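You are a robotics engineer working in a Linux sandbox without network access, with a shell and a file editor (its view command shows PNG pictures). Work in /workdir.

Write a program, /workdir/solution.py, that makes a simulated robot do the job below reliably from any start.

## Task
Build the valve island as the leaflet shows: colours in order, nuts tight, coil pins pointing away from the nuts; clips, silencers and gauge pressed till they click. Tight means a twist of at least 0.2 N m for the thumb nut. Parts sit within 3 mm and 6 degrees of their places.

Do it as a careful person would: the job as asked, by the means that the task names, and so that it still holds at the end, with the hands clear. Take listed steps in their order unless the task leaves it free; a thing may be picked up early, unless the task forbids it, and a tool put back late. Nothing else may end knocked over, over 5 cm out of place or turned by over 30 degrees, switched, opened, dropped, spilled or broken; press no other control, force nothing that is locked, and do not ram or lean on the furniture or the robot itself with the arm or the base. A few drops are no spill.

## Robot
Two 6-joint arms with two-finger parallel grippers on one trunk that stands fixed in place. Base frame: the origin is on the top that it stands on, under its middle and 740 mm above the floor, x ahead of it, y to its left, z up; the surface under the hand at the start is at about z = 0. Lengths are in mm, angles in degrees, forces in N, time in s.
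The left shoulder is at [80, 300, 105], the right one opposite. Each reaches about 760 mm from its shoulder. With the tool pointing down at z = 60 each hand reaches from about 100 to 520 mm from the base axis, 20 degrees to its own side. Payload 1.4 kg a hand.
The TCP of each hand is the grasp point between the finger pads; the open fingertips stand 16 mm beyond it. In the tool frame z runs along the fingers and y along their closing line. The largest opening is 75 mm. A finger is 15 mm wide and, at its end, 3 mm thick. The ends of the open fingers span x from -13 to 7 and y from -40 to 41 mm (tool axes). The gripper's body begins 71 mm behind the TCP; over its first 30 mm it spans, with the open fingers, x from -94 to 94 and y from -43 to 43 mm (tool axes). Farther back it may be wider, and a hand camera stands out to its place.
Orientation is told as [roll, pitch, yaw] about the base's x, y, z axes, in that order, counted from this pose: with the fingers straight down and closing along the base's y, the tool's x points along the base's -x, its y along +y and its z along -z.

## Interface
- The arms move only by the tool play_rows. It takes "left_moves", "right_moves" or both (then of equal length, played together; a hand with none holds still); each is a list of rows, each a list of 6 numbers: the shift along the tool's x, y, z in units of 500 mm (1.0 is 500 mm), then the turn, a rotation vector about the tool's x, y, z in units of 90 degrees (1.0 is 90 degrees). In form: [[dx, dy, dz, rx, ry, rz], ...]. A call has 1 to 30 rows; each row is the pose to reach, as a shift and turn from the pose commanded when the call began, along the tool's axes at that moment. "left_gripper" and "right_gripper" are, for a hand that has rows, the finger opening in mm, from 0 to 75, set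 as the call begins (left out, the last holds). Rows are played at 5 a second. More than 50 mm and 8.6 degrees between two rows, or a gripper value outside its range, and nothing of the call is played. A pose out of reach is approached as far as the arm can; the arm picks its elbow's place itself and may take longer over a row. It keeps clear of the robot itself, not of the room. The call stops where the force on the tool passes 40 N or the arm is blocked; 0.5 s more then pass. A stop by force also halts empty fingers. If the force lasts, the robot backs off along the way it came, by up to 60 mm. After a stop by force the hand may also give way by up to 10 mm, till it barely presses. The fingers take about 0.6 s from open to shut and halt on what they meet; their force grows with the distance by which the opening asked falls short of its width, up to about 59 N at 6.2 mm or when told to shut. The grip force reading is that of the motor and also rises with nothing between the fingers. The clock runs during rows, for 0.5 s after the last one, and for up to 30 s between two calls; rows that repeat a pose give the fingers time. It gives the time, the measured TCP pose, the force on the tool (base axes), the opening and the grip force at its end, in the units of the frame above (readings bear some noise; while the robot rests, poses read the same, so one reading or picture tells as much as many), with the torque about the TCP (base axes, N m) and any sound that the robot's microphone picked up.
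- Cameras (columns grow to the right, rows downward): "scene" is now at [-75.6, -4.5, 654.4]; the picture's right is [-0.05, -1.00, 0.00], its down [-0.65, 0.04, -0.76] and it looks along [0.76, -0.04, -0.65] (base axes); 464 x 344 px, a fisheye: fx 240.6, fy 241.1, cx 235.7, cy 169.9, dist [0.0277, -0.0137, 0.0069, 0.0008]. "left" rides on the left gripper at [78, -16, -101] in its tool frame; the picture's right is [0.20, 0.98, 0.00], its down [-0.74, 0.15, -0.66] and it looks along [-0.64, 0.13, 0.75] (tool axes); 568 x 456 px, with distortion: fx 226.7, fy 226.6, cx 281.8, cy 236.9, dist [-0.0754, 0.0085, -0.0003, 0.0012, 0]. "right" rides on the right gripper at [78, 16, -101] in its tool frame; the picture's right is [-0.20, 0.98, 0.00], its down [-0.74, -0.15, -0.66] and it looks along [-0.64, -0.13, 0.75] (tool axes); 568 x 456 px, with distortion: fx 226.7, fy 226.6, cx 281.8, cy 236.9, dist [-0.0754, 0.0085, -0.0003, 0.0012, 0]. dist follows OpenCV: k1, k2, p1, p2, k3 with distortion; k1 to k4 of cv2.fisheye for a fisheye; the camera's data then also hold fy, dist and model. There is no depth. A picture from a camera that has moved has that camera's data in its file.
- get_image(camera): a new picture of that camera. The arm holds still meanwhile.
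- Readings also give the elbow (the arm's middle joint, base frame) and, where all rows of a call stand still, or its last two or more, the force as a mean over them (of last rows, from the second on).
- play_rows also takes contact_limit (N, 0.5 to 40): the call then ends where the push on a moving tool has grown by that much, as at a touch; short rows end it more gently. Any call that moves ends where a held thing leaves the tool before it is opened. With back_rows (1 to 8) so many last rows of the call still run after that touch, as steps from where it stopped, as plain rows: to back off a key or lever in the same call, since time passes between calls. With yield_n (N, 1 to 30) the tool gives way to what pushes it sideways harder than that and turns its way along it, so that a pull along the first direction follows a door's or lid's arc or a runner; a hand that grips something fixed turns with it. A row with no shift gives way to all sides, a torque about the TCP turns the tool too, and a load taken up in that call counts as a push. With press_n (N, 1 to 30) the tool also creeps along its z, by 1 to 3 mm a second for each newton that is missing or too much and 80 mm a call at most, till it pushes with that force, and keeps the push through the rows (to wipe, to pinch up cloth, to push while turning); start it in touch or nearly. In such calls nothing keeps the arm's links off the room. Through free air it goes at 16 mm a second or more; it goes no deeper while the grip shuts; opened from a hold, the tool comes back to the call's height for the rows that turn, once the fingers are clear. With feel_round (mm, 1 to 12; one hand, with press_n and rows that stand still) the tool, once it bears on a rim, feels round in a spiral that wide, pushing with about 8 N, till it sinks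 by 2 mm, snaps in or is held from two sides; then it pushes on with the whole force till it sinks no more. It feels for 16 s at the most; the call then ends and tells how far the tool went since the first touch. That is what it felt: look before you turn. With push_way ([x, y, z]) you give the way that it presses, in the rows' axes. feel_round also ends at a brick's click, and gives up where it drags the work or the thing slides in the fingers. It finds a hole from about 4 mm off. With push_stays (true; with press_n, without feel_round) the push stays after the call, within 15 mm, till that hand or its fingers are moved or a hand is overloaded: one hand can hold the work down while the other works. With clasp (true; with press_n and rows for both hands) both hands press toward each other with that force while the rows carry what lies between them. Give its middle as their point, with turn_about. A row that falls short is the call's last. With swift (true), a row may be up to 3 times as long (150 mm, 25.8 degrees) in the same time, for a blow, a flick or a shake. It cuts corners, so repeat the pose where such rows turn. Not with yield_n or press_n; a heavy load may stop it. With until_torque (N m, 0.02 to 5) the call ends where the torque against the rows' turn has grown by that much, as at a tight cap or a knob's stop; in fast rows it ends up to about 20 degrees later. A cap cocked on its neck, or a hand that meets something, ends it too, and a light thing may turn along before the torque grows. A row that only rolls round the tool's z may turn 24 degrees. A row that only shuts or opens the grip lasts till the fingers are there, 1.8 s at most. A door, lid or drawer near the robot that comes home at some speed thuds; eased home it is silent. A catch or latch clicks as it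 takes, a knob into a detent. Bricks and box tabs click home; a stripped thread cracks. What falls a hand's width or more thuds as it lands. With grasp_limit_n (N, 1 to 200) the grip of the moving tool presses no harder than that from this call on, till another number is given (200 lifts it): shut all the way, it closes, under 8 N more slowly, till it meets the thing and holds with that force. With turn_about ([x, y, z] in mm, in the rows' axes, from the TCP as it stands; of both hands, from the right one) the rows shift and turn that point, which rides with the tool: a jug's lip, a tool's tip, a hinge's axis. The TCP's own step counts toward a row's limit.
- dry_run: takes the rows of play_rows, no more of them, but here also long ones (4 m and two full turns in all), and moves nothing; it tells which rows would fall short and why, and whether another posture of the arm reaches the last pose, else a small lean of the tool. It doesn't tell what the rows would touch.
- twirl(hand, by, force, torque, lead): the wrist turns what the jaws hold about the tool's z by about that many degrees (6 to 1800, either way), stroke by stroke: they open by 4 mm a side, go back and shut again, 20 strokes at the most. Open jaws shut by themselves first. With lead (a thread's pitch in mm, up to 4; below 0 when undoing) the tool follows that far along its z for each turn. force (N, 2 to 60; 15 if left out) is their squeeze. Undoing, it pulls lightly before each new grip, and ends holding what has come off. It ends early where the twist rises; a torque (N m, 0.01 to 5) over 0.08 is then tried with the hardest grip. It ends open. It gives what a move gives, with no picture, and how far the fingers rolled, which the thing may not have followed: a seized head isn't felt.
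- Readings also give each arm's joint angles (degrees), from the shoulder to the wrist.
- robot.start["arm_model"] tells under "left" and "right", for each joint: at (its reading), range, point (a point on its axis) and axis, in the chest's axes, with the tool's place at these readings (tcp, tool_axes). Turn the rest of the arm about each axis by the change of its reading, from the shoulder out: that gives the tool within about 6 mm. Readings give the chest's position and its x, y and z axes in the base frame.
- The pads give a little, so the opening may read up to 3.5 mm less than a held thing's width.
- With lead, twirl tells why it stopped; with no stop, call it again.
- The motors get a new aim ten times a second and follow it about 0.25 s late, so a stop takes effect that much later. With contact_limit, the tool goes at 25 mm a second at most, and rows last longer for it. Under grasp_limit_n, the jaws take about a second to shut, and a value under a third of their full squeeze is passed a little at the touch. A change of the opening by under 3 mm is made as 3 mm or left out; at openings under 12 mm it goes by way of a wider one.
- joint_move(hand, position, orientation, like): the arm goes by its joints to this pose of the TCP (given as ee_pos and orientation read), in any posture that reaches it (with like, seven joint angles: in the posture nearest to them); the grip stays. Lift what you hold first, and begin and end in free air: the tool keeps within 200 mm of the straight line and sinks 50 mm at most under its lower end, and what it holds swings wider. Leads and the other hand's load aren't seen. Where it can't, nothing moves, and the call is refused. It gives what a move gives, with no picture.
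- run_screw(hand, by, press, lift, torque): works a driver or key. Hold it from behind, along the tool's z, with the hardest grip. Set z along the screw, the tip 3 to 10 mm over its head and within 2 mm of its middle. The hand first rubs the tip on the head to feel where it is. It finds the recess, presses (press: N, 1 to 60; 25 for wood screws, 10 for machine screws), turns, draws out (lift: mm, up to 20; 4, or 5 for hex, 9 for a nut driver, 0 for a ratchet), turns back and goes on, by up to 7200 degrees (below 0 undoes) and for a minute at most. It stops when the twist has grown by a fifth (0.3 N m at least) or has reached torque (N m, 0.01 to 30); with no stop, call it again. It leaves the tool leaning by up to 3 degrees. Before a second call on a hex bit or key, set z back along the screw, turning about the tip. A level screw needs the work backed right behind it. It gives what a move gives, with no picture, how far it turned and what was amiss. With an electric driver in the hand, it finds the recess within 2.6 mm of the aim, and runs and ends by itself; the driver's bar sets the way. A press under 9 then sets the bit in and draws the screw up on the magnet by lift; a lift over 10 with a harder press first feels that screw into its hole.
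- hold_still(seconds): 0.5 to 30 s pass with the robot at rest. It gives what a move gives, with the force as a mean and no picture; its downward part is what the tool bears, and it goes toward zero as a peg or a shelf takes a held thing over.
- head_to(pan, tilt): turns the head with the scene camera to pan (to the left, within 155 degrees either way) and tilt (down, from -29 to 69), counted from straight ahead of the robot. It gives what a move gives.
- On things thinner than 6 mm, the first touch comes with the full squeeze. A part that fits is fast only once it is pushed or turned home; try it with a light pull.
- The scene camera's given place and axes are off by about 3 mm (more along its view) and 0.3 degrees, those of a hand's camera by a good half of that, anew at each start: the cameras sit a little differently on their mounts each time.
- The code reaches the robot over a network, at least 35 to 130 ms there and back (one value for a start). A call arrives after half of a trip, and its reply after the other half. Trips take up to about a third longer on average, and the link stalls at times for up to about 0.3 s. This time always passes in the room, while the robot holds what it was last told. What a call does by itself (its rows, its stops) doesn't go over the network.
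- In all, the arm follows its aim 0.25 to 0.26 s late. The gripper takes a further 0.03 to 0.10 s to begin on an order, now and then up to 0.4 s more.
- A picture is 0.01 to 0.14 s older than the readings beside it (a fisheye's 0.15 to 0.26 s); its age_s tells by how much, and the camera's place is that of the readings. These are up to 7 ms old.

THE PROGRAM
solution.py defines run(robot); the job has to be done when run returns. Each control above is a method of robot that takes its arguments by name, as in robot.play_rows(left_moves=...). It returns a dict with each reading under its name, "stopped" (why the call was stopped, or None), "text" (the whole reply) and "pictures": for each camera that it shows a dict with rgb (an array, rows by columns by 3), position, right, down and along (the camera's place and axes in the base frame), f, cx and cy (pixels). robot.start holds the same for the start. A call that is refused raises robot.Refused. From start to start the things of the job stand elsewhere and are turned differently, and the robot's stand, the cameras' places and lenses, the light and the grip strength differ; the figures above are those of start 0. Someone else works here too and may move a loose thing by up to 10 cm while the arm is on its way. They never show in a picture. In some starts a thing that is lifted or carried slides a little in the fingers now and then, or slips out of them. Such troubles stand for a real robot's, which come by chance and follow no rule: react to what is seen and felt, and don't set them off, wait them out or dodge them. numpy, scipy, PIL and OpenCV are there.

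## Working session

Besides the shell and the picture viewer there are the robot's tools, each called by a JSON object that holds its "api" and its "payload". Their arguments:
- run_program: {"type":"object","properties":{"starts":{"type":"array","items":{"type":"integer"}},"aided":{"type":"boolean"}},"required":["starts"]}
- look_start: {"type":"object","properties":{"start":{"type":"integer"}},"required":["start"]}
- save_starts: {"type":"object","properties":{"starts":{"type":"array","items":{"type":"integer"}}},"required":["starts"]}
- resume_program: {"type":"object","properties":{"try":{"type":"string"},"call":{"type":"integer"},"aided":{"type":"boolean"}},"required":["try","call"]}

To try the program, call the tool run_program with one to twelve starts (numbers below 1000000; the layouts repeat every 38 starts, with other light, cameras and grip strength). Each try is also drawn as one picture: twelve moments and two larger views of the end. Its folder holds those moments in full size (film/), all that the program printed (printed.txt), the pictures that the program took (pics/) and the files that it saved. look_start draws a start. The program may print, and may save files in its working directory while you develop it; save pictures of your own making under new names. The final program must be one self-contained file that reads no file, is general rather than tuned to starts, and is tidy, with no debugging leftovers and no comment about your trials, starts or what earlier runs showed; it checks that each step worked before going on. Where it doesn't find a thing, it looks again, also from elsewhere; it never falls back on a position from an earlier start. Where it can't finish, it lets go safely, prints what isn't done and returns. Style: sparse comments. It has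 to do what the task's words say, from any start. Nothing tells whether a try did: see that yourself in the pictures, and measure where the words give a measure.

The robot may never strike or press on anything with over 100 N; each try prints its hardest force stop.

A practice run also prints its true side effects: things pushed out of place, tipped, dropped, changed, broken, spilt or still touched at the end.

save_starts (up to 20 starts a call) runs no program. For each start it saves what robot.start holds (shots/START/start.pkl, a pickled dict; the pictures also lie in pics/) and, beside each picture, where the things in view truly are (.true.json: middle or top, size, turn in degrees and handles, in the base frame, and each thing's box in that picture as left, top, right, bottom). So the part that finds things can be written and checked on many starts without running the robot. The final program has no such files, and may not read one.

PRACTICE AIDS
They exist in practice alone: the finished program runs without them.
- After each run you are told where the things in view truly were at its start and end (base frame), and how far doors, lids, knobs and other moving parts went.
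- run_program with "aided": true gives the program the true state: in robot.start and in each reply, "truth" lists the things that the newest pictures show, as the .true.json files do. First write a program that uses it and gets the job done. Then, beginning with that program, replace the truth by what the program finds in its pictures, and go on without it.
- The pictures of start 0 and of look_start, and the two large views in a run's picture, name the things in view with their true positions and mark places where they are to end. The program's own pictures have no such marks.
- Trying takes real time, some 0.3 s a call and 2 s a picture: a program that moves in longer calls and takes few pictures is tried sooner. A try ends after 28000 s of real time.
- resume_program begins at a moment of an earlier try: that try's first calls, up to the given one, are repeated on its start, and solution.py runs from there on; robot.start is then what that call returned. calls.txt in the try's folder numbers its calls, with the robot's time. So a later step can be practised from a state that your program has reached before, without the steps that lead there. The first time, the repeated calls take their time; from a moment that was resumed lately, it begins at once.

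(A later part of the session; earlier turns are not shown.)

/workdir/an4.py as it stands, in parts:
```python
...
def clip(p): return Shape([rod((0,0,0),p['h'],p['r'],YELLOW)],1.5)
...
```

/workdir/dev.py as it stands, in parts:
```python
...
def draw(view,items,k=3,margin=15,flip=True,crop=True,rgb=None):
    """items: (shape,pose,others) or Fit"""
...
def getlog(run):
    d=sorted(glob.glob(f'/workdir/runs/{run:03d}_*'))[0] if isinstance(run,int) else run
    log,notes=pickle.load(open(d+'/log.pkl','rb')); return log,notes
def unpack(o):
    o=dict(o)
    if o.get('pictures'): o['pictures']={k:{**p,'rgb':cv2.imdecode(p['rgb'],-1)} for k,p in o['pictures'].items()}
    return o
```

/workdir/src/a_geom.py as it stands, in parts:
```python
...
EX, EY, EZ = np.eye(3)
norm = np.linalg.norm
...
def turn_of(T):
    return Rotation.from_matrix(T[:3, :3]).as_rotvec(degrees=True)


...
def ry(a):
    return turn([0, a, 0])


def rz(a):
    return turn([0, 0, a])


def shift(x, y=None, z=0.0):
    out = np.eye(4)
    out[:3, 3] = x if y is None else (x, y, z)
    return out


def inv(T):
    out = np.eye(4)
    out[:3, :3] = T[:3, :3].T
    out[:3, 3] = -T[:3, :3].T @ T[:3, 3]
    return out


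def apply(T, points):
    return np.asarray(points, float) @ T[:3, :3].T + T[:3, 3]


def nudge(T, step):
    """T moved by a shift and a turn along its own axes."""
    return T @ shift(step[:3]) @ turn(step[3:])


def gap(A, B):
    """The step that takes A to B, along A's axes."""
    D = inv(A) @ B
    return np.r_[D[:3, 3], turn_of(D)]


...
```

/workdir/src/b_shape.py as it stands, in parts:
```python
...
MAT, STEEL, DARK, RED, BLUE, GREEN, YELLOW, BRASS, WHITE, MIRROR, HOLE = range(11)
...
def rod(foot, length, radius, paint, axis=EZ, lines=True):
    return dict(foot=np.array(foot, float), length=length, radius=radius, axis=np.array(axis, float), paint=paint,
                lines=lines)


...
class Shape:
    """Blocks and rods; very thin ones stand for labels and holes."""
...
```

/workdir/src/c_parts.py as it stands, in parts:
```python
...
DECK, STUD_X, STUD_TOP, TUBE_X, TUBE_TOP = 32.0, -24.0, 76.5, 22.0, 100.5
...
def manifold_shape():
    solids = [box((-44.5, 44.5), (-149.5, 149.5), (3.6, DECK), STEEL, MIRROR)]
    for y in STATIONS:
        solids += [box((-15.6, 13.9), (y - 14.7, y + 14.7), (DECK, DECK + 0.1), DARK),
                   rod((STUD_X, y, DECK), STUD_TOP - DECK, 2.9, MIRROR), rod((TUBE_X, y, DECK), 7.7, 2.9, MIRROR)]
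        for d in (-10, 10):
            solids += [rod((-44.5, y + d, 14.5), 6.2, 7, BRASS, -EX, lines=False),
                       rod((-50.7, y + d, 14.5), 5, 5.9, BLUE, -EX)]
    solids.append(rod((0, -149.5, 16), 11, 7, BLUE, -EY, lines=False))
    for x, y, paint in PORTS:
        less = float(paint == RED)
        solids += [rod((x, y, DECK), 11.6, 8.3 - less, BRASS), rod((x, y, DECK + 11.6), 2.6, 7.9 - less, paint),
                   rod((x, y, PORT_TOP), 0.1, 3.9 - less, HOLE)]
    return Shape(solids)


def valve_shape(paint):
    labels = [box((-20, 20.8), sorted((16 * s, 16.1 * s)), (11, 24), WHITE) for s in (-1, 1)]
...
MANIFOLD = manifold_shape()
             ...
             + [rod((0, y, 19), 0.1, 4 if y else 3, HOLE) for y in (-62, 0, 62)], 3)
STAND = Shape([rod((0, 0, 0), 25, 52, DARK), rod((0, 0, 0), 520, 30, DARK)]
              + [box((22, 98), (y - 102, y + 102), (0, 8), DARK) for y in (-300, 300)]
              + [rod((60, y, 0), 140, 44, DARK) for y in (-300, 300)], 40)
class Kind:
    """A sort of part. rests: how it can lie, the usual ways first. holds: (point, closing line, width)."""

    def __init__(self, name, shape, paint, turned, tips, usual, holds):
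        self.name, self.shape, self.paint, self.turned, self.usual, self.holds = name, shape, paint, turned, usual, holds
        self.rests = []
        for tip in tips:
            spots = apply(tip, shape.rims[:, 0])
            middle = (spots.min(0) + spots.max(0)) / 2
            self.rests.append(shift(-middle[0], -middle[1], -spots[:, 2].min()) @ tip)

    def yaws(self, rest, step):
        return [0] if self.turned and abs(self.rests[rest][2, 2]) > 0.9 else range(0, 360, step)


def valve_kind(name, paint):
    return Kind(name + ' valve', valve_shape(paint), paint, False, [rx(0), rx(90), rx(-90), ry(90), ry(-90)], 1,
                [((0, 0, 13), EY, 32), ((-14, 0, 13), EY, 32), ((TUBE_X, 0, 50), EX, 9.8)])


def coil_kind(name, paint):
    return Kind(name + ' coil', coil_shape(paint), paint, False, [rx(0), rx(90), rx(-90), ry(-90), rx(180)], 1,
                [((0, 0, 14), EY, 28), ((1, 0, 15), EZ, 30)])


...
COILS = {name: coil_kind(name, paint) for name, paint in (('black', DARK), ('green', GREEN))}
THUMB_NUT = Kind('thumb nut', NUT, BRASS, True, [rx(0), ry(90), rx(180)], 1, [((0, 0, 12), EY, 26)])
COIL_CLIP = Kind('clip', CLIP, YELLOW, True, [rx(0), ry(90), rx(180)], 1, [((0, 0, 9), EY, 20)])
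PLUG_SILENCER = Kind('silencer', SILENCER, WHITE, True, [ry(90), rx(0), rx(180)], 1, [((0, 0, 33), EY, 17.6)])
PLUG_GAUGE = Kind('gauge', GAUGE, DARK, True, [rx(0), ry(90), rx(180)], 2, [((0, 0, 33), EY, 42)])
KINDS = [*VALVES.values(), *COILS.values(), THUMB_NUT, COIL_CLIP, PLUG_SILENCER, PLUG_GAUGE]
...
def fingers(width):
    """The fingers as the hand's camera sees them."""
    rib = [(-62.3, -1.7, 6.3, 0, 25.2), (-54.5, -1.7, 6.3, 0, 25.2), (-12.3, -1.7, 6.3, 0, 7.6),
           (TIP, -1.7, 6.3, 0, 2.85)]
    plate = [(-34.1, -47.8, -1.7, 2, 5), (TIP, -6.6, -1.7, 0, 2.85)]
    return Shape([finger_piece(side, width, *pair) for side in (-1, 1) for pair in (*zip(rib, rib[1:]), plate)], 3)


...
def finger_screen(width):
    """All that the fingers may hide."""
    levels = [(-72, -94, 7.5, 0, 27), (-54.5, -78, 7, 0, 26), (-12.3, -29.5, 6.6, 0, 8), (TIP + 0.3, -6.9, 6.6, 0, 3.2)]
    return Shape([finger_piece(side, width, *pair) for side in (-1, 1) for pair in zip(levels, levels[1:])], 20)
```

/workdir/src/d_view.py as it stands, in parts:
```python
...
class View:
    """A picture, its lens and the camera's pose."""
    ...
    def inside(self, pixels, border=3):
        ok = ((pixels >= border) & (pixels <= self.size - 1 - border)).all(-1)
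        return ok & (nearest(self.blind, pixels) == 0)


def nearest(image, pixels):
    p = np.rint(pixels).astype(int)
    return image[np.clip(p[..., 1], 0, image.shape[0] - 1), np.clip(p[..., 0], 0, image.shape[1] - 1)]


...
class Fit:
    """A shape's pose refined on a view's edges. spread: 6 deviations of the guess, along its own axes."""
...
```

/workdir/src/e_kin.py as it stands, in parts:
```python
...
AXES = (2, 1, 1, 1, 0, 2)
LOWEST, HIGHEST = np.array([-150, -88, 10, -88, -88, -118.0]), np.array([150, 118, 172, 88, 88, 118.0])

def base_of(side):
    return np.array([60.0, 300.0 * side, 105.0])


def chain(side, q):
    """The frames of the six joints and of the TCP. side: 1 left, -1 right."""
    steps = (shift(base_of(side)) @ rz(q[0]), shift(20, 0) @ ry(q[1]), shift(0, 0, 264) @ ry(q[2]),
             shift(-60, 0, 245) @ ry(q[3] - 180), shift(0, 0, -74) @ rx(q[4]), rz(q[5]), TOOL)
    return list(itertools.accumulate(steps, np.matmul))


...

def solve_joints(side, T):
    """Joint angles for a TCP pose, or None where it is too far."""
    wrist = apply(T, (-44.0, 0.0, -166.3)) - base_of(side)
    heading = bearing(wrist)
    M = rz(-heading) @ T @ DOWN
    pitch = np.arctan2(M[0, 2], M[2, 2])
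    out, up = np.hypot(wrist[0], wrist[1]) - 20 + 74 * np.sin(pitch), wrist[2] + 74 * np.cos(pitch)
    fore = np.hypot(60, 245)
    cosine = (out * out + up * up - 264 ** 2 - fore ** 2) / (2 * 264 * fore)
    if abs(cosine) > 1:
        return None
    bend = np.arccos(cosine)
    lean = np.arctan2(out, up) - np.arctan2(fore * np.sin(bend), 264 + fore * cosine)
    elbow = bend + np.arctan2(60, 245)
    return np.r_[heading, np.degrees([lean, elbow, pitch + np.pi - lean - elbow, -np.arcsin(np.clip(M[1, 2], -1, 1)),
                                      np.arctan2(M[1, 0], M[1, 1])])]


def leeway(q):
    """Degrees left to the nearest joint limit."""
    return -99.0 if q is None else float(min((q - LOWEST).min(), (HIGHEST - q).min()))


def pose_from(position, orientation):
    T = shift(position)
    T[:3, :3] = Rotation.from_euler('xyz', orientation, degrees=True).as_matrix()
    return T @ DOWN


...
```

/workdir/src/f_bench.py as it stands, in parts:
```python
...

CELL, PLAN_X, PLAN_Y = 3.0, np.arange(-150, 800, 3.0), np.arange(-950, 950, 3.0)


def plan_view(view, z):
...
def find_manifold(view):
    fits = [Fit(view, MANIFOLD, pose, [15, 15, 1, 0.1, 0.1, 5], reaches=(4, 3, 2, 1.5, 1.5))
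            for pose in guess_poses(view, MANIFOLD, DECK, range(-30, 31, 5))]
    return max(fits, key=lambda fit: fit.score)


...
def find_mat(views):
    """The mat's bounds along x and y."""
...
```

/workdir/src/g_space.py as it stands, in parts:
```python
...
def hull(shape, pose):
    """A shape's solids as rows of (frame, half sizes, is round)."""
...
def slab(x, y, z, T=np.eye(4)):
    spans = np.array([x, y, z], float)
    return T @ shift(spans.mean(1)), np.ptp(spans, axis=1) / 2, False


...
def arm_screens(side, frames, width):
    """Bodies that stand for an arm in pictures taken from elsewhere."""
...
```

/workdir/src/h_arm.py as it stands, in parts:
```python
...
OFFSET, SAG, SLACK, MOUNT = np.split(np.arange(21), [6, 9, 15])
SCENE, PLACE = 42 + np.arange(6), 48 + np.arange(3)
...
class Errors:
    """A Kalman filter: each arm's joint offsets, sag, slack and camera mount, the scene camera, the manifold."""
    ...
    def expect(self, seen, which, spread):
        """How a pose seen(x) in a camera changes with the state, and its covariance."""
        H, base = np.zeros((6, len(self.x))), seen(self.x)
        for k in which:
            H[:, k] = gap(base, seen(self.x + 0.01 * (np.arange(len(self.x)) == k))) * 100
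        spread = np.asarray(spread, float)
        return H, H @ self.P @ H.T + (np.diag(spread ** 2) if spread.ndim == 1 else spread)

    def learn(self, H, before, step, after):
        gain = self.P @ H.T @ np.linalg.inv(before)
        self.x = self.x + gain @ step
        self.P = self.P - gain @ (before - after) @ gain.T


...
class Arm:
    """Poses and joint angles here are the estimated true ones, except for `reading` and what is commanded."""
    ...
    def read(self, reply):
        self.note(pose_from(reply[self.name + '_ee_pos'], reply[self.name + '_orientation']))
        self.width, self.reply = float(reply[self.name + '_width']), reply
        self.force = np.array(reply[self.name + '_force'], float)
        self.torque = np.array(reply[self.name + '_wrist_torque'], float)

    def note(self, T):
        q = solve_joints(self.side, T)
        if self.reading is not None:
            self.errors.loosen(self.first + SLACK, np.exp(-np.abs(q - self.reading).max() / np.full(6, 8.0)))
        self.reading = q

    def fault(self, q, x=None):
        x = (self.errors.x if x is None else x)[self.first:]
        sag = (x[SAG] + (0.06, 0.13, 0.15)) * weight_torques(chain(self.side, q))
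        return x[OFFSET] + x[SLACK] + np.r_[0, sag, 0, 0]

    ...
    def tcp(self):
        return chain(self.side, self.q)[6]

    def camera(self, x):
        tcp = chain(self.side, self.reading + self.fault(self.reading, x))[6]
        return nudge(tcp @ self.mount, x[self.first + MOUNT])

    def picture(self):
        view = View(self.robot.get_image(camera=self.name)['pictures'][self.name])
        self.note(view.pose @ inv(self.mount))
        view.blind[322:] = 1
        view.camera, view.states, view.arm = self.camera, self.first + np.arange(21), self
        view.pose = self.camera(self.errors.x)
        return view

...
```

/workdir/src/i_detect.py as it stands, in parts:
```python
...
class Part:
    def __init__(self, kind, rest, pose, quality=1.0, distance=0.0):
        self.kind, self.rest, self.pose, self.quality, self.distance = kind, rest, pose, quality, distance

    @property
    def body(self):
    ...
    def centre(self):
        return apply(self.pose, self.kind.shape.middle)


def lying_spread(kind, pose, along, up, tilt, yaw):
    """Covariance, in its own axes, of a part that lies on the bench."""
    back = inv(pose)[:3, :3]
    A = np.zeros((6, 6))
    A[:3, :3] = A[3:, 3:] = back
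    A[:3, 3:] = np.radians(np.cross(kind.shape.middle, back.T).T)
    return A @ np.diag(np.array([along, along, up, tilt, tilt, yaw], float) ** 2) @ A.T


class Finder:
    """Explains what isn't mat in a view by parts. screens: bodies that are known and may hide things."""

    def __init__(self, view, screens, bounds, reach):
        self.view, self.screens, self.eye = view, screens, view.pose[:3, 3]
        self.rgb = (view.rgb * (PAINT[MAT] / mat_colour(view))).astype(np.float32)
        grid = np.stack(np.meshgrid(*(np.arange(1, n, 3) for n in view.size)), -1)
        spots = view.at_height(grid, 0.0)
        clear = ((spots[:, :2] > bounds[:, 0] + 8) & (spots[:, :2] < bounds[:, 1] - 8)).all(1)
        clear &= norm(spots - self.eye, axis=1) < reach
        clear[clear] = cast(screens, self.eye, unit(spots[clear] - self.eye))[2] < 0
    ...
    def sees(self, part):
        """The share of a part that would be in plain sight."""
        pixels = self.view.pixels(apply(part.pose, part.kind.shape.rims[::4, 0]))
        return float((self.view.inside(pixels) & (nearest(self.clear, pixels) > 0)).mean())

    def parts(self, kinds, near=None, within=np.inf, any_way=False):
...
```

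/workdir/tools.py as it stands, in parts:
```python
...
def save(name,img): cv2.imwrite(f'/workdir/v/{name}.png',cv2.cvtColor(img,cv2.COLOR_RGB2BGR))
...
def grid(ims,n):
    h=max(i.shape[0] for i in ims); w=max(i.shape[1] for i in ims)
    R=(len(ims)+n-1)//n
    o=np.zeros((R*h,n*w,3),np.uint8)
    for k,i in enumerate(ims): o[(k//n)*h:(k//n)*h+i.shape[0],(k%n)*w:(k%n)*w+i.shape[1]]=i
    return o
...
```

View /workdir/v/a.png

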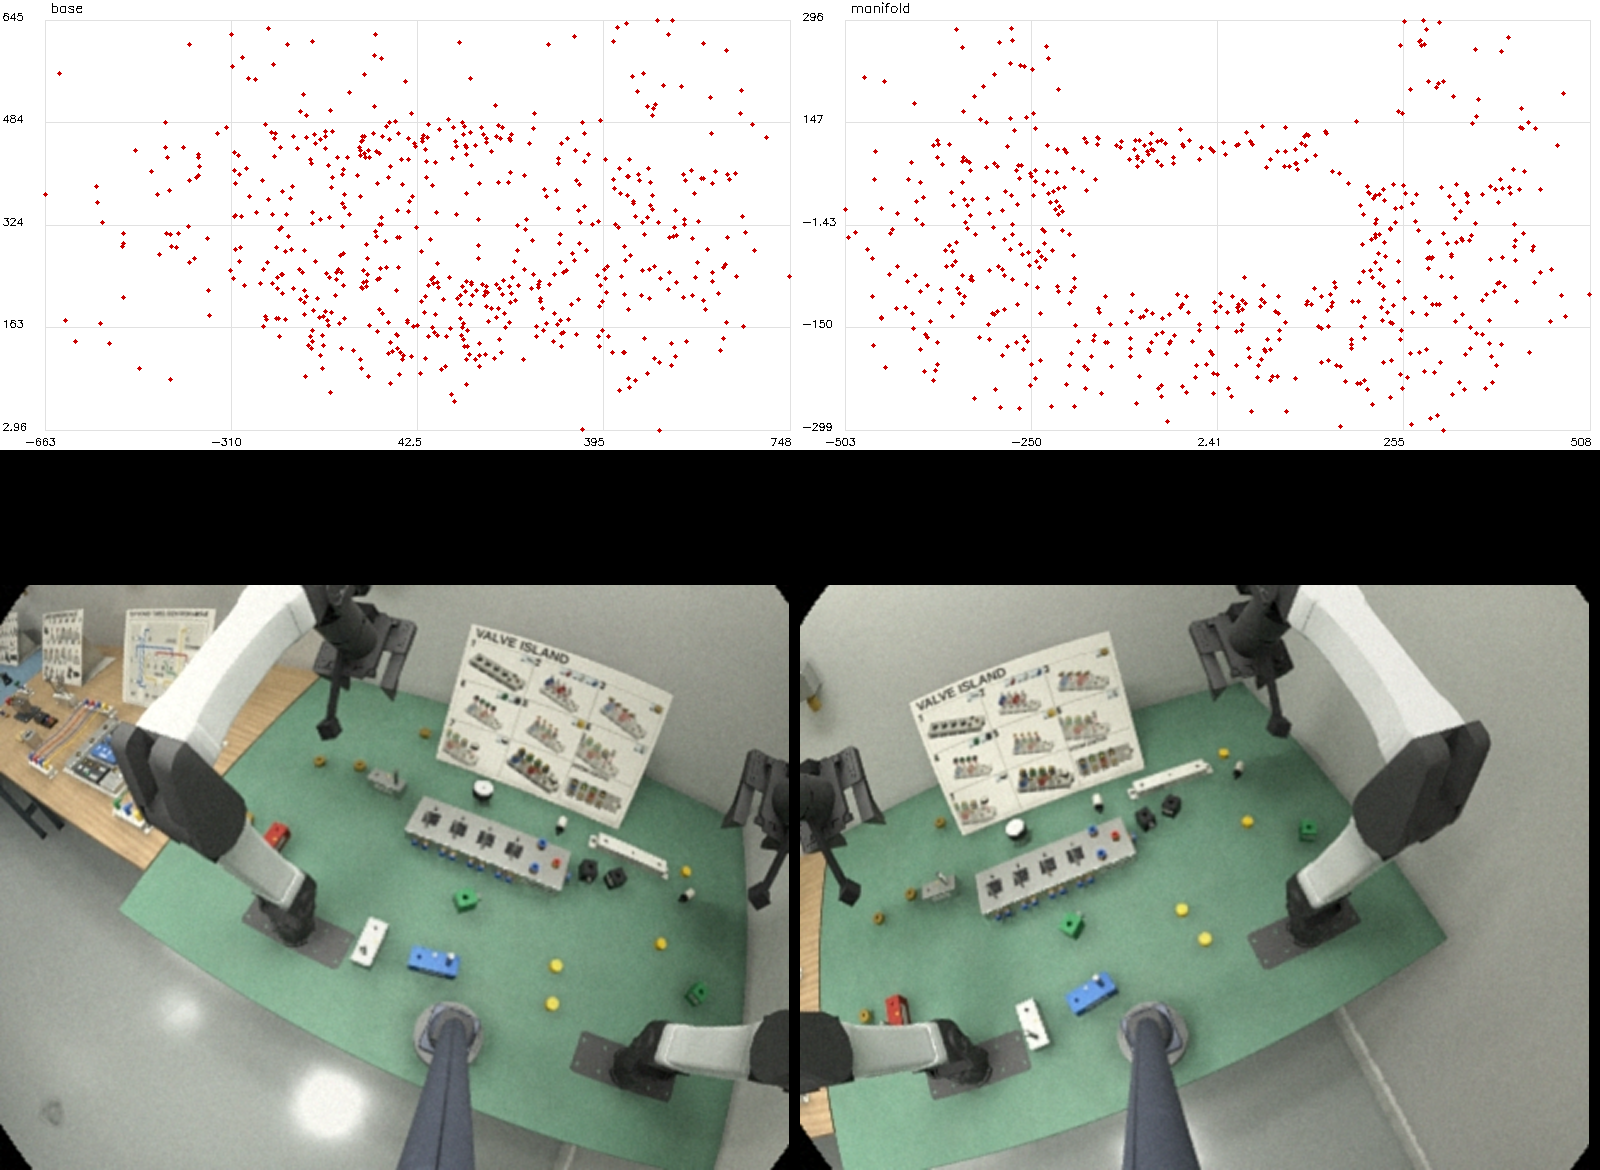

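```bash
cd /workdir && grep -l "fingers(" an*.py; cat an12.py | head -50; sed -n 1,40p an11.py; python - <<'E'
from dev import *
log,notes=getlog('/workdir/runs/008_start1')
for l in log[3:5]: print(l[0],[k for k in l[2]],l[2]['text'])
E
```

```text
an9.py
from dev import *
from an10 import grav
for d in sorted(glob.glob('runs/008_*')):
    log,notes=getlog(d)
    for a,h in enumerate(('left','right')):
        E=[];Tq=[]
        for n in notes:
            if n[1] in('creep','appr','off'): q,c,o=n[4][a],n[2][-1],log[n[0]-1][2]
            elif n[1]=='cal' and n[2]==h: q,c,o=n[3],n[4],log[n[0]-2][2]
            else: continue
            J=jacobian(chain(1-2*a,q)); J[:3]*=180/np.pi/1000
            Tq.append(-J.T@np.r_[o[h+'_force'],o[h+'_wrist_torque']]); E.append(np.radians(c-q))
        E,Tq=np.array(E),np.array(Tq); k=[np.polyfit(E[:,j],Tq[:,j],1) for j in range(6)]
        print(d[5:],h,np.array(k).T[0],np.array(k).T[1],np.array([np.std(Tq[:,j]-np.polyval(k[j],E[:,j])) for j in range(6)]))
print(log[50][2]['text'][:900])
from dev import *
L=pickle.load(open('runs/006_start2/log.pkl','rb'))
G=[o for t,o,c in L if t=='pic grip']; ims=[]
def balls(o,h):
    s=1 if h=='left' else -1; T=pose_from(o[h+'_ee_pos'],o[h+'_orientation']); F=chain(s,solve_joints(s,T))
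    return np.concatenate([moved(T,b) for b in hand_balls(s,o[h+'_width'])]+[arm_balls(F)])
def show(v,B,k=2):
    im=up(v.rgb.astype(np.uint8),k); px=v.pixels(B[:,:3]); d=norm(B[:,:3]-v.pose[:3,3],axis=1)
    for p,r in zip(px,B[:,3]/d*v.focus[0]): cv2.circle(im,tuple(np.rint(p*k).astype(int).tolist()),int(r*k),(255,255,0),1)
    return im
for o in G[:2]:
    v=View(o['pictures']['left']); ims.append(np.ascontiguousarray(show(v,balls(o,'right'))[::-1,::-1][:700]))
save('a',grid(ims,2))
s=load(4); v=View(s['pictures']['scene']); save('b',show(v,np.r_[balls(s,'left'),balls(s,'right')],3))
play_rows ['stopped', 'text', 'time', 'left_ee_pos', 'left_orientation', 'left_force', 'left_wrist_torque', 'left_width', 'left_gripper_force', 'left_joint angles', 'left_elbow', 'right_ee_pos', 'right_orientation', 'right_force', 'right_wrist_torque', 'right_width', 'right_gripper_force', 'right_joint angles', 'right_elbow', "left joints allow a turn about the tool's z of", "right joints allow a turn about the tool's z of", 'chest position', 'chest axes', 'head pan, tilt', 'pictures'] time: 5.1
left_ee_pos: [349.0, 290.4, 138.5]
left_orientation: [-0.9, -11.2, -2.8]
left_force: [0.3, 1.1, 2.9]
left_wrist_torque: [0.1, -0.09, 0.09]
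left_width: 75.1
left_gripper_force: 0.0
left_joint angles: [1.4, 3.0, 0.0, 97.6, 68.2, 88.8, -1.3]
left_elbow: [93.9, 299.1, 369.0]
right_ee_pos: [350.3, -309.4, 139.5]
right_orientation: [-0.6, -11.6, -2.5]
right_force: [1.1, 1.2, 3.4]
right_wrist_torque: [0.08, -0.08, 0.11]
right_width: 75.1
right_gripper_force: 0.1
right_joint angles: [-1.5, 2.9, 0.0, 97.4, 68.1, 90.8, 1.0]
right_elbow: [93.0, -300.8, 369.0]
left joints allow a turn about the tool's z of: [120.0, -120.0]
right joints allow a turn about the tool's z of: [120.0, -120.0]
chest position: [-0.2, 0.1, 105.0]
chest axes: [[1.0, 0.0, 0.0], [0.0, 1.0, 0.0], [0.0, 0.0, 1.0]]
head pan, tilt: [-10.1, 67.9]
play_rows ['stopped', 'text', 'time', 'left_ee_pos', 'left_orientation', 'left_force', 'left_wrist_torque', 'left_width', 'left_gripper_force', 'left_joint angles', 'left_elbow', 'right_ee_pos', 'right_orientation', 'right_force', 'right_wrist_torque', 'right_width', 'right_gripper_force', 'right_joint angles', 'right_elbow', "left joints allow a turn about the tool's z of", "right joints allow a turn about the tool's z of", 'chest position', 'chest axes', 'head pan, tilt', 'pictures'] time: 7.5
left_ee_pos: [353.9, 298.4, 142.7]
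left_orientation: [-0.3, -12.8, -0.4]
left_force: [-0.7, 0.2, -2.3]
left_wrist_torque: [-0.05, 0.08, -0.08]
left_width: 75.1
left_gripper_force: 0.1
left_joint angles: [0.1, 2.6, 0.0, 97.0, 67.5, 89.6, -0.3]
left_elbow: [92.1, 300.1, 369.0]
right_ee_pos: [354.8, -302.4, 141.7]
right_orientation: [-0.4, -12.8, -0.7]
right_force: [1.8, -0.7, -2.3]
right_wrist_torque: [-0.05, 0.11, -0.08]
right_width: 75.1
right_gripper_force: 0.0
right_joint angles: [-0.2, 2.8, 0.0, 97.1, 67.3, 90.5, 0.4]
right_elbow: [93.1, -300.0, 368.9]
left joints allow a turn about the tool's z of: [120.0, -120.0]
right joints allow a turn about the tool's z of: [120.0, -120.0]
chest position: [-0.2, 0.1, 105.0]
chest axes: [[1.0, 0.0, 0.0], [0.0, 1.0, 0.0], [0.0, 0.0, 1.0]]
head pan, tilt: [-10.1, 67.9]
```

```bash
cd /workdir && python - <<'E'
import re
p='src/e_kin.py'; s=open(p).read()
a=s.index('def solve_joints'); b=s.index('def pose_from')
s=s[:a]+'''def solve_joints(side, T):
    """Joint angles for one TCP pose or many; nan where it is too far."""
    x, y, z = np.moveaxis(T[..., :3, :] @ (-44.0, 0.0, -166.3, 1.0) - base_of(side), -1, 0)
    heading, R = np.arctan2(y, x), np.moveaxis(T[..., :3, :3] * (-1, 1, -1), (-2, -1), (0, 1))
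    ahead, left = np.cos(heading) * R[0] + np.sin(heading) * R[1], np.cos(heading) * R[1] - np.sin(heading) * R[0]
    pitch = np.arctan2(ahead[2], R[2, 2])
    out, up = np.hypot(x, y) - 20 + 74 * np.sin(pitch), z + 74 * np.cos(pitch)
    fore = np.hypot(60, 245)
    cosine = (out * out + up * up - 264 ** 2 - fore ** 2) / (2 * 264 * fore)
    bend = np.arccos(np.where(np.abs(cosine) <= 1, cosine, np.nan))
    lean = np.arctan2(out, up) - np.arctan2(fore * np.sin(bend), 264 + fore * cosine)
    elbow = bend + np.arctan2(60, 245)
    return np.degrees(np.stack([heading, lean, elbow, pitch + np.pi - lean - elbow, -np.arcsin(np.clip(left[2], -1, 1)),
                                np.arctan2(left[0], left[1])], -1))


def leeway(q):
    """Degrees left to the nearest joint limit."""
    return np.nan_to_num(np.minimum(q - LOWEST, HIGHEST - q).min(-1), nan=-99.0)


'''+s[b:]
s=s.replace("np.array([-150, -88, 10, -88, -88, -118.0]), np.array([150, 118, 172, 88, 88, 118.0])","np.array([-150, -88, 24, -88, -82, -118.0]), np.array([150, 118, 172, 88, 82, 118.0])")
open(p,'w').write(s)
p='src/c_parts.py'; s=open(p).read()
s=s.replace("rod((0, 0, 0), 520, 30, DARK)]","rod((0, 0, 0), 520, 24, DARK, ry(-12)[:3, 2])]")
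s=s.replace('''holds: (point, closing line, width)."""''','''holds: (point, closing line, width, depth)."""''')
s=s.replace("[((0, 0, 13), EY, 32), ((-14, 0, 13), EY, 32), ((TUBE_X, 0, 50), EX, 9.8)]","[((0, 0, 15), EY, 32, 7), ((-18, 0, 15), EY, 32, 7), ((TUBE_X, 0, 50), EX, 9.8, 8)]")
s=s.replace("[((0, 0, 14), EY, 28), ((1, 0, 15), EZ, 30)]","[((0, 0, 16), EY, 28, 7), ((1, 0, 15), EZ, 30, 7)]")
s=s.replace("[((0, 0, 12), EY, 26)]","[((0, 0, 12), EY, 26, 9)]").replace("[((0, 0, 9), EY, 20)]","[((0, 0, 9), EY, 20, 10)]")
s=s.replace("[((0, 0, 33), EY, 17.6)]","[((0, 0, 33), EY, 17.6, 10.5)]").replace("[((0, 0, 33), EY, 42)]","[((0, 0, 33), EY, 42, 8)]")
s=s.replace("""    return Shape(solids)


def valve_shape""","""    return Shape(solids)


def valve_shape""")
open(p,'w').write(s)
E
cat > src/j_world.py <<'E'


# ---------------------------------------------------------------- the workplace

FIT_NOISE = (0.15, 0.15, 0.15, 0.05, 0.05, 0.05)


class Trouble(Exception):
    """A step didn't work and is to be tried afresh."""


def spread_about(T, deviations):
    """Covariance in a body's own axes, from deviations along the axes of T (given in the body's frame)."""
    A = np.zeros((6, 6))
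    A[:3, :3] = A[3:, 3:] = T[:3, :3]
    A[:3, 3:] = np.radians(np.cross(T[:3, 3], T[:3, :3].T).T)
    return A @ np.diag(np.square(deviations)) @ A.T


class World:
    """What is known of the workplace, and the looking that keeps it so."""

    def __init__(self, robot):
        self.robot, self.errors = robot, Errors()
        self.arms = [Arm(robot, name, self.errors) for name in ('left', 'right')]
        self.loose, self.island, self.furniture, self.origin, self.mat = [], MANIFOLD, [], None, None
        self.unseen = np.ones(len(SPOTS))

    def place(self, x):
        return self.origin @ shift(*x[PLACE[:2]]) @ rz(x[PLACE[2]])

    @property
    def manifold(self):
        return self.place(self.errors.x)

    def bodies(self):
        return [(self.island, self.manifold), (STAND, np.eye(4)), *self.furniture]

    def solids(self, without=None):
        (_, far), (right, left) = self.mat
        bounds = [slab((far, far + 200), (-1500, 1500), (0, 900)), slab((-500, far), (right - 200, right), (0, 900)),
                  slab((150, far), (left, left + 700), (0, 110))]
        bodies = self.bodies() + [part.body for part in self.loose if part is not without]
        return bounds + [solid for body in bodies for solid in hull(*body)]

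    def other(self, arm):
        return self.arms[arm is self.arms[0]]

    def screens(self, view):
        """The known bodies that may hide things in a view."""
        bodies = self.bodies()
        for arm in self.arms:
            if arm is view.arm:
                bodies += [(finger_screen(round(arm.width)), arm.tcp)] + arm.load()
            else:
                bodies += arm_screens(arm.side, chain(arm.side, arm.q), arm.width)
        return bodies

    def scene(self, pan=None, tilt=None):
        reply = self.robot.start
        if pan is not None:
            self.robot.head_to(pan=pan, tilt=tilt)
            self.robot.hold_still(seconds=0.5)
            reply = self.robot.get_image(camera='scene')
        view = View(reply['pictures']['scene'])
        given = view.pose
        view.camera, view.states, view.arm = lambda x: nudge(given, x[SCENE]), SCENE, None
        view.pose = view.camera(self.errors.x)
        return view

    def sight(self, view, shape, pose_of, states, others=(), least=0.55, wide=True, silhouette=False):
        """Learns from where a view shows a body whose pose follows from the state. Tells if it was seen."""
        errors = self.errors
        guess = pose_of(errors.x)
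        H, before = errors.expect(lambda x: inv(view.camera(x)) @ pose_of(x), states, FIT_NOISE)
        A = np.array([view.pixels(apply(nudge(guess, 0.01 * e), shape.middle)) for e in np.r_[np.eye(6), [[0] * 6]]])
        A = (A[:6] - A[6]).T * 100
        weights = np.linalg.inv(A @ before @ A.T)
        offsets = [d for d in 8.0 * (np.argwhere(np.ones((11, 11))) - 5) if d @ weights @ d < 9 * wide + 1e-9]
        starts = [nudge(guess, before @ A.T @ weights @ d) for d in offsets]
        if len(starts) > 3:
            rough = sorted((Fit(view, shape, guess, before, others, (6, 4), s) for s in starts), key=lambda f: -f.score)
            starts = [fit.pose for fit in rough[:3]]
        fit = max((Fit(view, shape, guess, before, others, start=s, silhouette=silhouette) for s in starts),
                  key=lambda f: f.score)
        view.score, view.fit = fit.score, fit
        if fit.score < least or fit.count < 40:
            return False
        errors.learn(H, before, gap(guess, fit.pose), np.linalg.inv(fit.info) if len(offsets) == 1 else before)
        view.pose = view.camera(errors.x)
        return len(offsets) == 1 or self.sight(view, shape, pose_of, states, others, least, False, silhouette)

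    def sight_island(self, view):
        others = self.screens(view)[1:] + [part.body for part in self.loose]
        return self.sight(view, self.island, self.place, np.r_[view.states, PLACE], others)

    def sight_fingers(self, view):
        arm = view.arm
        return self.sight(view, fingers(round(arm.width, 1)), arm.tool, arm.first + MOUNT, wide=False)

    def sight_held(self, view, looseness=1.0):
        """Measures how the part lies in the fingers."""
        arm = view.arm
        others = [(finger_screen(round(arm.width)), arm.tcp), (self.island, self.manifold)]
        spread = spread_about(inv(arm.in_hand) @ shift(0, 0, 8), np.array([3, 0.2, 3, 0.5, 4, 0.7]) * looseness)
        guess = arm.tcp @ arm.in_hand
        fit = Fit(view, arm.part.kind.shape, guess, spread, others)
        if fit.score < 0.6:
            starts = [guess @ inv(arm.in_hand) @ shift(x, 0, 8 + z) @ ry(a) @ shift(0, 0, -8) @ arm.in_hand
                      for x, z, a in itertools.product((-6, 0, 6), (0, 6), (-16, 0, 16))]
            fit = max([fit] + [Fit(view, arm.part.kind.shape, guess, 9 * spread, others, start=s) for s in starts],
                      key=lambda f: f.score)
        view.held = fit
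        if fit.score > 0.4:
            arm.in_hand = inv(arm.tcp) @ fit.pose
        return fit.score > 0.4

    def refit(self, view, part, along=4.0):
        """Measures anew a part that lies about where it was seen."""
        others = self.screens(view) + [p.body for p in self.loose if p is not part]
        return Fit(view, part.kind.shape, part.pose, lying_spread(part.kind, part.pose, along, 1.5, 0.3, 6), others)

    def take_stock(self, view, near=None, within=np.inf, any_way=False):
        """Brings the list of loose parts up to date with a view."""
        reach = 2000 if view.fisheye else 460
        finder = Finder(view, self.screens(view), self.mat, reach)
        found = finder.parts(KINDS, near, within, any_way)
        for part in found:
            part.trust = part.quality * (1.0 if part.distance < 340 else 0.6) * min(finder.sees(part) + 0.4, 1)
        for old in list(self.loose):
            rivals = [part for part in found if norm(part.centre - old.centre) < 24]
            asked = near is None or norm(old.centre[:2] - near[:2]) < within
            if any(old.trust > 1.3 * part.trust for part in rivals):
                found = [part for part in found if part not in rivals]
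            elif rivals or (asked and finder.sees(old) > (0.9 if view.fisheye else 0.6)):
                self.loose.remove(old)
        self.loose += found
        pixels = view.pixels(SPOTS)
        shown = view.inside(pixels) & (nearest(finder.clear, pixels) > 0)
        if near is not None:
            shown &= norm(SPOTS[:, :2] - near[:2], axis=1) < within
        self.unseen[shown] *= 0.4 if view.fisheye else 0.05
        return found
E
python - <<'E'
p='/workdir/src/f_bench.py'; s=open(p).read()
s=s.replace("np.arange(-950, 950, 3.0)\n","np.arange(-950, 950, 3.0)\nSPOTS = np.array(list(itertools.product(range(-25, 700, 25), range(-900, 901, 25), [0.0])))\n")
open(p,'w').write(s)
p='/workdir/src/h_arm.py'; s=open(p).read()
s=s.replace('''    def camera(self, x):
        tcp = chain(self.side, self.reading + self.fault(self.reading, x))[6]
        return nudge(tcp @ self.mount, x[self.first + MOUNT])
''','''    def tool(self, x):
        return chain(self.side, self.reading + self.fault(self.reading, x))[6]

    def camera(self, x):
        return nudge(self.tool(x) @ self.mount, x[self.first + MOUNT])

    def load(self):
        return [] if self.part is None else [(self.part.kind.shape, self.tcp @ self.in_hand)]
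''').replace("return chain(self.side, self.q)[6]\n","return self.tool(self.errors.x)\n")
open(p,'w').write(s)
p='/workdir/src/i_detect.py'; s=open(p).read()
s=s.replace("self.kind, self.rest, self.pose, self.quality, self.distance = kind, rest, pose, quality, distance\n","self.kind, self.rest, self.pose, self.quality, self.distance = kind, rest, pose, quality, distance\n        self.trust = quality\n")
a=s.index("    back = inv(pose)[:3, :3]"); b=s.index("\n\nclass Finder")
s=s[:a]+"""    return spread_about(inv(pose) @ shift(apply(pose, kind.shape.middle)), (along, along, up, tilt, tilt, yaw))
"""+s[b:]
j=open('/workdir/src/j_world.py').read(); a=j.index('def spread_about'); b=j.index('class World')
s=s.replace('def lying_spread',j[a:b]+'def lying_spread'); open(p,'w').write(s); open('/workdir/src/j_world.py','w').write(j[:a]+j[b:])
E
cat > an16.py <<'E'
from an14 import *
class R0:
    def __init__(s,log): s.start=unpack(log[0][2]); s.next=None
    def get_image(s,camera): return s.next
for d in sorted(glob.glob('runs/008_*'))[:4]:
    log,notes=getlog(d); r=R0(log); W=World(r); v=W.scene(); W.origin=find_manifold(v).pose; W.origin[2,3]=0; W.mat=find_mat([v])
    t=time.time(); W.sight_island(v); print(d,W.mat.ravel(),W.manifold[:3,3],v.score)
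    for arm in W.arms: arm.note(chain(arm.side,np.array([0,-10,85,70,0,0.]))[6])
    for arm in W.arms:
        out=[]
        for i,x in enumerate([x for x in notes if x[1]=='cal' and x[2]==arm.name]):
            r.next=unpack(log[x[0]-1][2]); v=arm.picture()
            if i<3: ok=W.sight_fingers(v); out.append(f'[f{v.score:.2f}]')
            p0=inv(W.manifold)@arm.tcp; t=time.time(); ok=W.sight_island(v); g=gap(p0,inv(W.manifold)@arm.tcp)
            out.append(f'{v.score:.2f}/{norm(g[:3]):.1f}'+('' if ok else '!')+(f'({time.time()-t:.0f}s)' if time.time()-t>1 else ''))
        print(' '.join(out)); print('  ',W.errors.x[arm.first:arm.first+21][np.r_[OFFSET,SAG,MOUNT]])
        arm.note(chain(arm.side,np.array([0,-10,85,70,0,0.]))[6])
    print(W.manifold[:3,3],turn_of(W.manifold),W.errors.x[SCENE])
E
python an16.py; grep -h -i manifold -A3 shots/1/pics/000_scene.true.json | head -5
```

```text
runs/008_start1 [ -84.  729. -533.  655.] [347.09  61.94  -0.  ] 0.8291509864935269
[f0.50] 0.89/8.1(5s) [f0.50] 0.89/0.8 [f0.51] 0.88/0.9 0.91/1.8 0.92/0.8 0.88/1.7 0.88/0.9 0.88/0.6 0.90/1.3 0.91/0.7 0.89/0.3 0.88/0.3 0.88/0.7 0.87/1.7 0.93/1.1 0.86/1.1 0.86/0.6 0.85/1.5 0.86/1.3 0.89/1.6 0.91/0.9 0.92/0.3 0.91/0.7 0.90/0.1
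   [-0.37 -0.7   0.12 -2.18  1.31  0.98 -0.01 -0.01  0.05 -0.77 -0.41 -0.01 -0.    0.08  0.11]
[f0.54] 0.91/10.7(5s) [f0.53] 0.91/0.9 [f0.53] 0.91/1.2 0.85/0.6 0.89/1.0 0.86/1.2 0.86/0.4 0.86/0.9 0.88/1.2 0.88/0.5 0.91/0.6 0.90/1.6 0.90/1.2 0.88/3.1 0.88/0.6 0.88/1.0 0.88/0.4 0.88/0.7 0.86/0.4 0.89/1.7 0.86/1.8 0.84/0.4 0.85/0.6 0.92/3.4
   [ 0.54  0.11 -1.21 -1.27 -1.43  0.83 -0.02  0.    0.07  0.73 -0.32  2.15  0.18 -0.05 -0.11]
[355.31  60.88   0.  ] [-0.01 -0.    0.11] [-0.3  -2.94  0.43  0.37 -0.04  0.04]
runs/008_start21 [ -78.  738. -731.  460.] [ 350.73 -136.26   -0.  ] 0.8369569190529635
[f0.50] 0.86/9.7(6s) [f0.52] 0.86/2.6 [f0.51] 0.86/1.9 0.85/2.1 0.90/2.8 0.89/0.8 0.89/1.8 0.88/1.7 0.82/1.4 0.90/2.1 0.87/1.5 0.88/0.9 0.86/0.9 0.93/1.5 0.86/0.6 0.91/1.4 0.90/0.5 0.91/0.9 0.79/0.7 0.88/1.4 0.90/0.9 0.90/1.7 0.92/0.2 0.85/2.2
   [ 0.31 -0.3  -0.56 -1.34 -0.06 -1.66 -0.02  0.02  0.24 -0.84 -0.44 -2.93 -0.21  0.08  0.16]
[f0.53] 0.90/8.1(4s) [f0.33] 0.90/1.9 [f0.33] 0.90/2.2 0.38/0.0! 0.88/4.5 0.36/0.0! 0.35/0.0! 0.36/0.0! 0.44/0.0! 0.43/0.0! 0.35/0.0! 0.40/0.0! 0.38/0.0! 0.37/0.0! 0.88/3.7 0.49/0.0! 0.88/7.0 0.89/1.7 0.90/1.8 0.92/3.2 0.84/3.4 0.84/0.5 0.84/1.1 0.88/3.2
   [-3.63  0.19  0.51  5.4   1.73 -0.32 -0.09  0.04  0.26  0.73  1.77  2.21 -0.35  0.15  0.09]
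[ 330.83 -150.26   -0.  ] [ 0.01 -0.01 -3.09] [  2.74   3.07 -11.4   -0.6    0.98   1.99]
runs/008_start3 [ -84.  732. -638.  559.] [346.94 -38.28  -0.  ] 0.829386049310678
[f0.51] 0.83/2.9(6s) [f0.49] 0.85/2.3 [f0.52] 0.85/1.5 0.83/7.6 0.84/3.5 0.89/2.0 0.88/1.6 0.88/1.2 0.87/1.1 0.84/1.2 0.80/1.8 0.81/0.5 0.82/0.6 0.84/3.0 0.81/1.1 0.88/0.8 0.88/0.6 0.87/1.0 0.86/2.4 0.86/1.4 0.90/1.1 0.90/0.5 0.90/1.2 0.83/1.4
   [ 0.95 -0.29 -0.08  0.48 -2.74 -2.54 -0.02  0.02  0.1  -0.8   1.89  1.28 -0.17  0.18  0.24]
[f0.49] 0.92/11.1(4s) [f0.47] 0.89/3.3 [f0.48] 0.91/2.2 0.86/3.3 0.86/0.6 0.87/2.7 0.87/0.7 0.88/1.1 0.90/2.0 0.91/1.7 0.88/0.4 0.88/0.2 0.89/1.0 0.85/1.2 0.90/2.3 0.88/1.4 0.87/1.5 0.87/0.9 0.89/0.9 0.91/2.9 0.91/1.3 0.91/0.5 0.90/0.6 0.90/1.0
   [ 0.5  -1.04  0.06 -0.22 -1.26 -2.16 -0.01 -0.    0.22  1.39  1.96 -4.39  0.06 -0.06 -0.12]
[346.34 -39.26  -0.  ] [ 0.   -0.01  0.17] [ 0.34  0.09 -0.49 -0.07  0.05  0.  ]
runs/008_start7 [ -90.  726. -638.  556.] [339.44 -42.48  -0.  ] 0.8325699711384469
[f0.47] 0.82/8.3(4s) [f0.47] 0.82/0.8 [f0.47] 0.80/1.4 0.78/2.5 0.81/2.0 0.85/1.4 0.85/0.5 0.84/1.0 0.87/0.8 0.86/1.0 0.82/0.8 0.83/1.6 0.82/1.3 0.76/1.4 0.80/2.6 0.81/1.1 0.81/0.3 0.82/1.3 0.83/1.7 0.81/1.4 0.83/1.2 0.83/1.2 0.82/1.1 0.86/0.8
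   [-0.62 -0.33 -0.09  0.12  1.41  0.69 -0.02  0.01  0.01 -0.34  0.43  0.65 -0.09  0.21  0.19]
[f0.48] 0.90/6.8(4s) [f0.48] 0.90/2.5 [f0.48] 0.90/0.6 0.84/0.5 0.90/1.8 0.83/0.7 0.84/0.3 0.83/0.3 0.84/0.6 0.90/0.4 0.89/2.3 0.89/1.4 0.90/1.3 0.88/0.9 0.83/0.4 0.84/1.1 0.84/0.3 0.86/1.2 0.88/0.8 0.87/1.0 0.81/0.3 0.83/0.4 0.82/0.5 0.83/0.8
   [ 0.47 -0.79 -0.16 -0.82 -1.16 -2.36 -0.01  0.02  0.19  0.74 -0.25 -0.66  0.22 -0.17 -0.17]
[347.89 -39.07   0.  ] [-0.   -0.01  0.14] [-1.83 -1.2   5.78  0.17 -0.27 -0.1 ]
```

```bash
cd /workdir && cat > an17.py <<'E'
from an14 import *
class R0:
    def __init__(s,log): s.start=unpack(log[0][2]); s.next=None
    def get_image(s,camera): return s.next
log,notes=getlog('runs/008_start21'); r=R0(log); W=World(r); v=W.scene(); W.origin=find_manifold(v).pose; W.origin[2,3]=0; W.mat=find_mat([v]); W.sight_island(v)
for arm in W.arms: arm.note(chain(arm.side,np.array([0,-10,85,70,0,0.]))[6])
arm=W.arms[1]; ims=[]
for i,x in enumerate([x for x in notes if x[1]=='cal' and x[2]==arm.name][:4]):
    r.next=unpack(log[x[0]-1][2]); v=arm.picture(); print(x[3],arm.reading,arm.width)
    if i<2:
        for sil in (False,True):
            f=Fit(v,fingers(75.),arm.tcp,[1.5,1.5,3,.2,.2,.2],silhouette=sil); print(f.score,gap(arm.tcp,f.pose))
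        ims.append(draw(v,[f],2,crop=False)[260:])
    else: W.sight_island(v); ims.append(draw(v,[v.fit],2,crop=False)[260:])
    if i<2: W.sight_island(v)
save('a',grid(ims,2))
E
python an17.py
```

```text
[ 24.72  -3.14  95.82  75.01 -21.57 -66.1 ] [ 24.77  -3.2   95.9   75.13 -21.99 -67.41] 74.9
0.519978231683112 [ 1.95  0.46  0.38 -0.02  0.05  0.1 ]
0.6873423665426901 [ 1.92  0.45  0.43 -0.02  0.03  0.1 ]
[ 26.17  -1.5   95.8   76.98 -24.6  -71.2 ] [ 26.13  -1.6   95.87  77.02 -24.47 -71.26] 74.9
0.49366246305083766 [-0.91  0.92  1.77  0.06  0.06  0.02]
0.6655109090886165 [-0.94  0.92  1.83  0.06  0.03  0.02]
[ 23.24  -3.26  97.94  75.53 -22.94 -69.14] [ 23.26  -3.32  98.01  75.5  -22.79 -69.2 ] 74.9
[39.81  0.62 99.02 62.56 -3.28  1.61] [39.88  0.66 98.95 62.58 -3.29  1.68] 74.9
```

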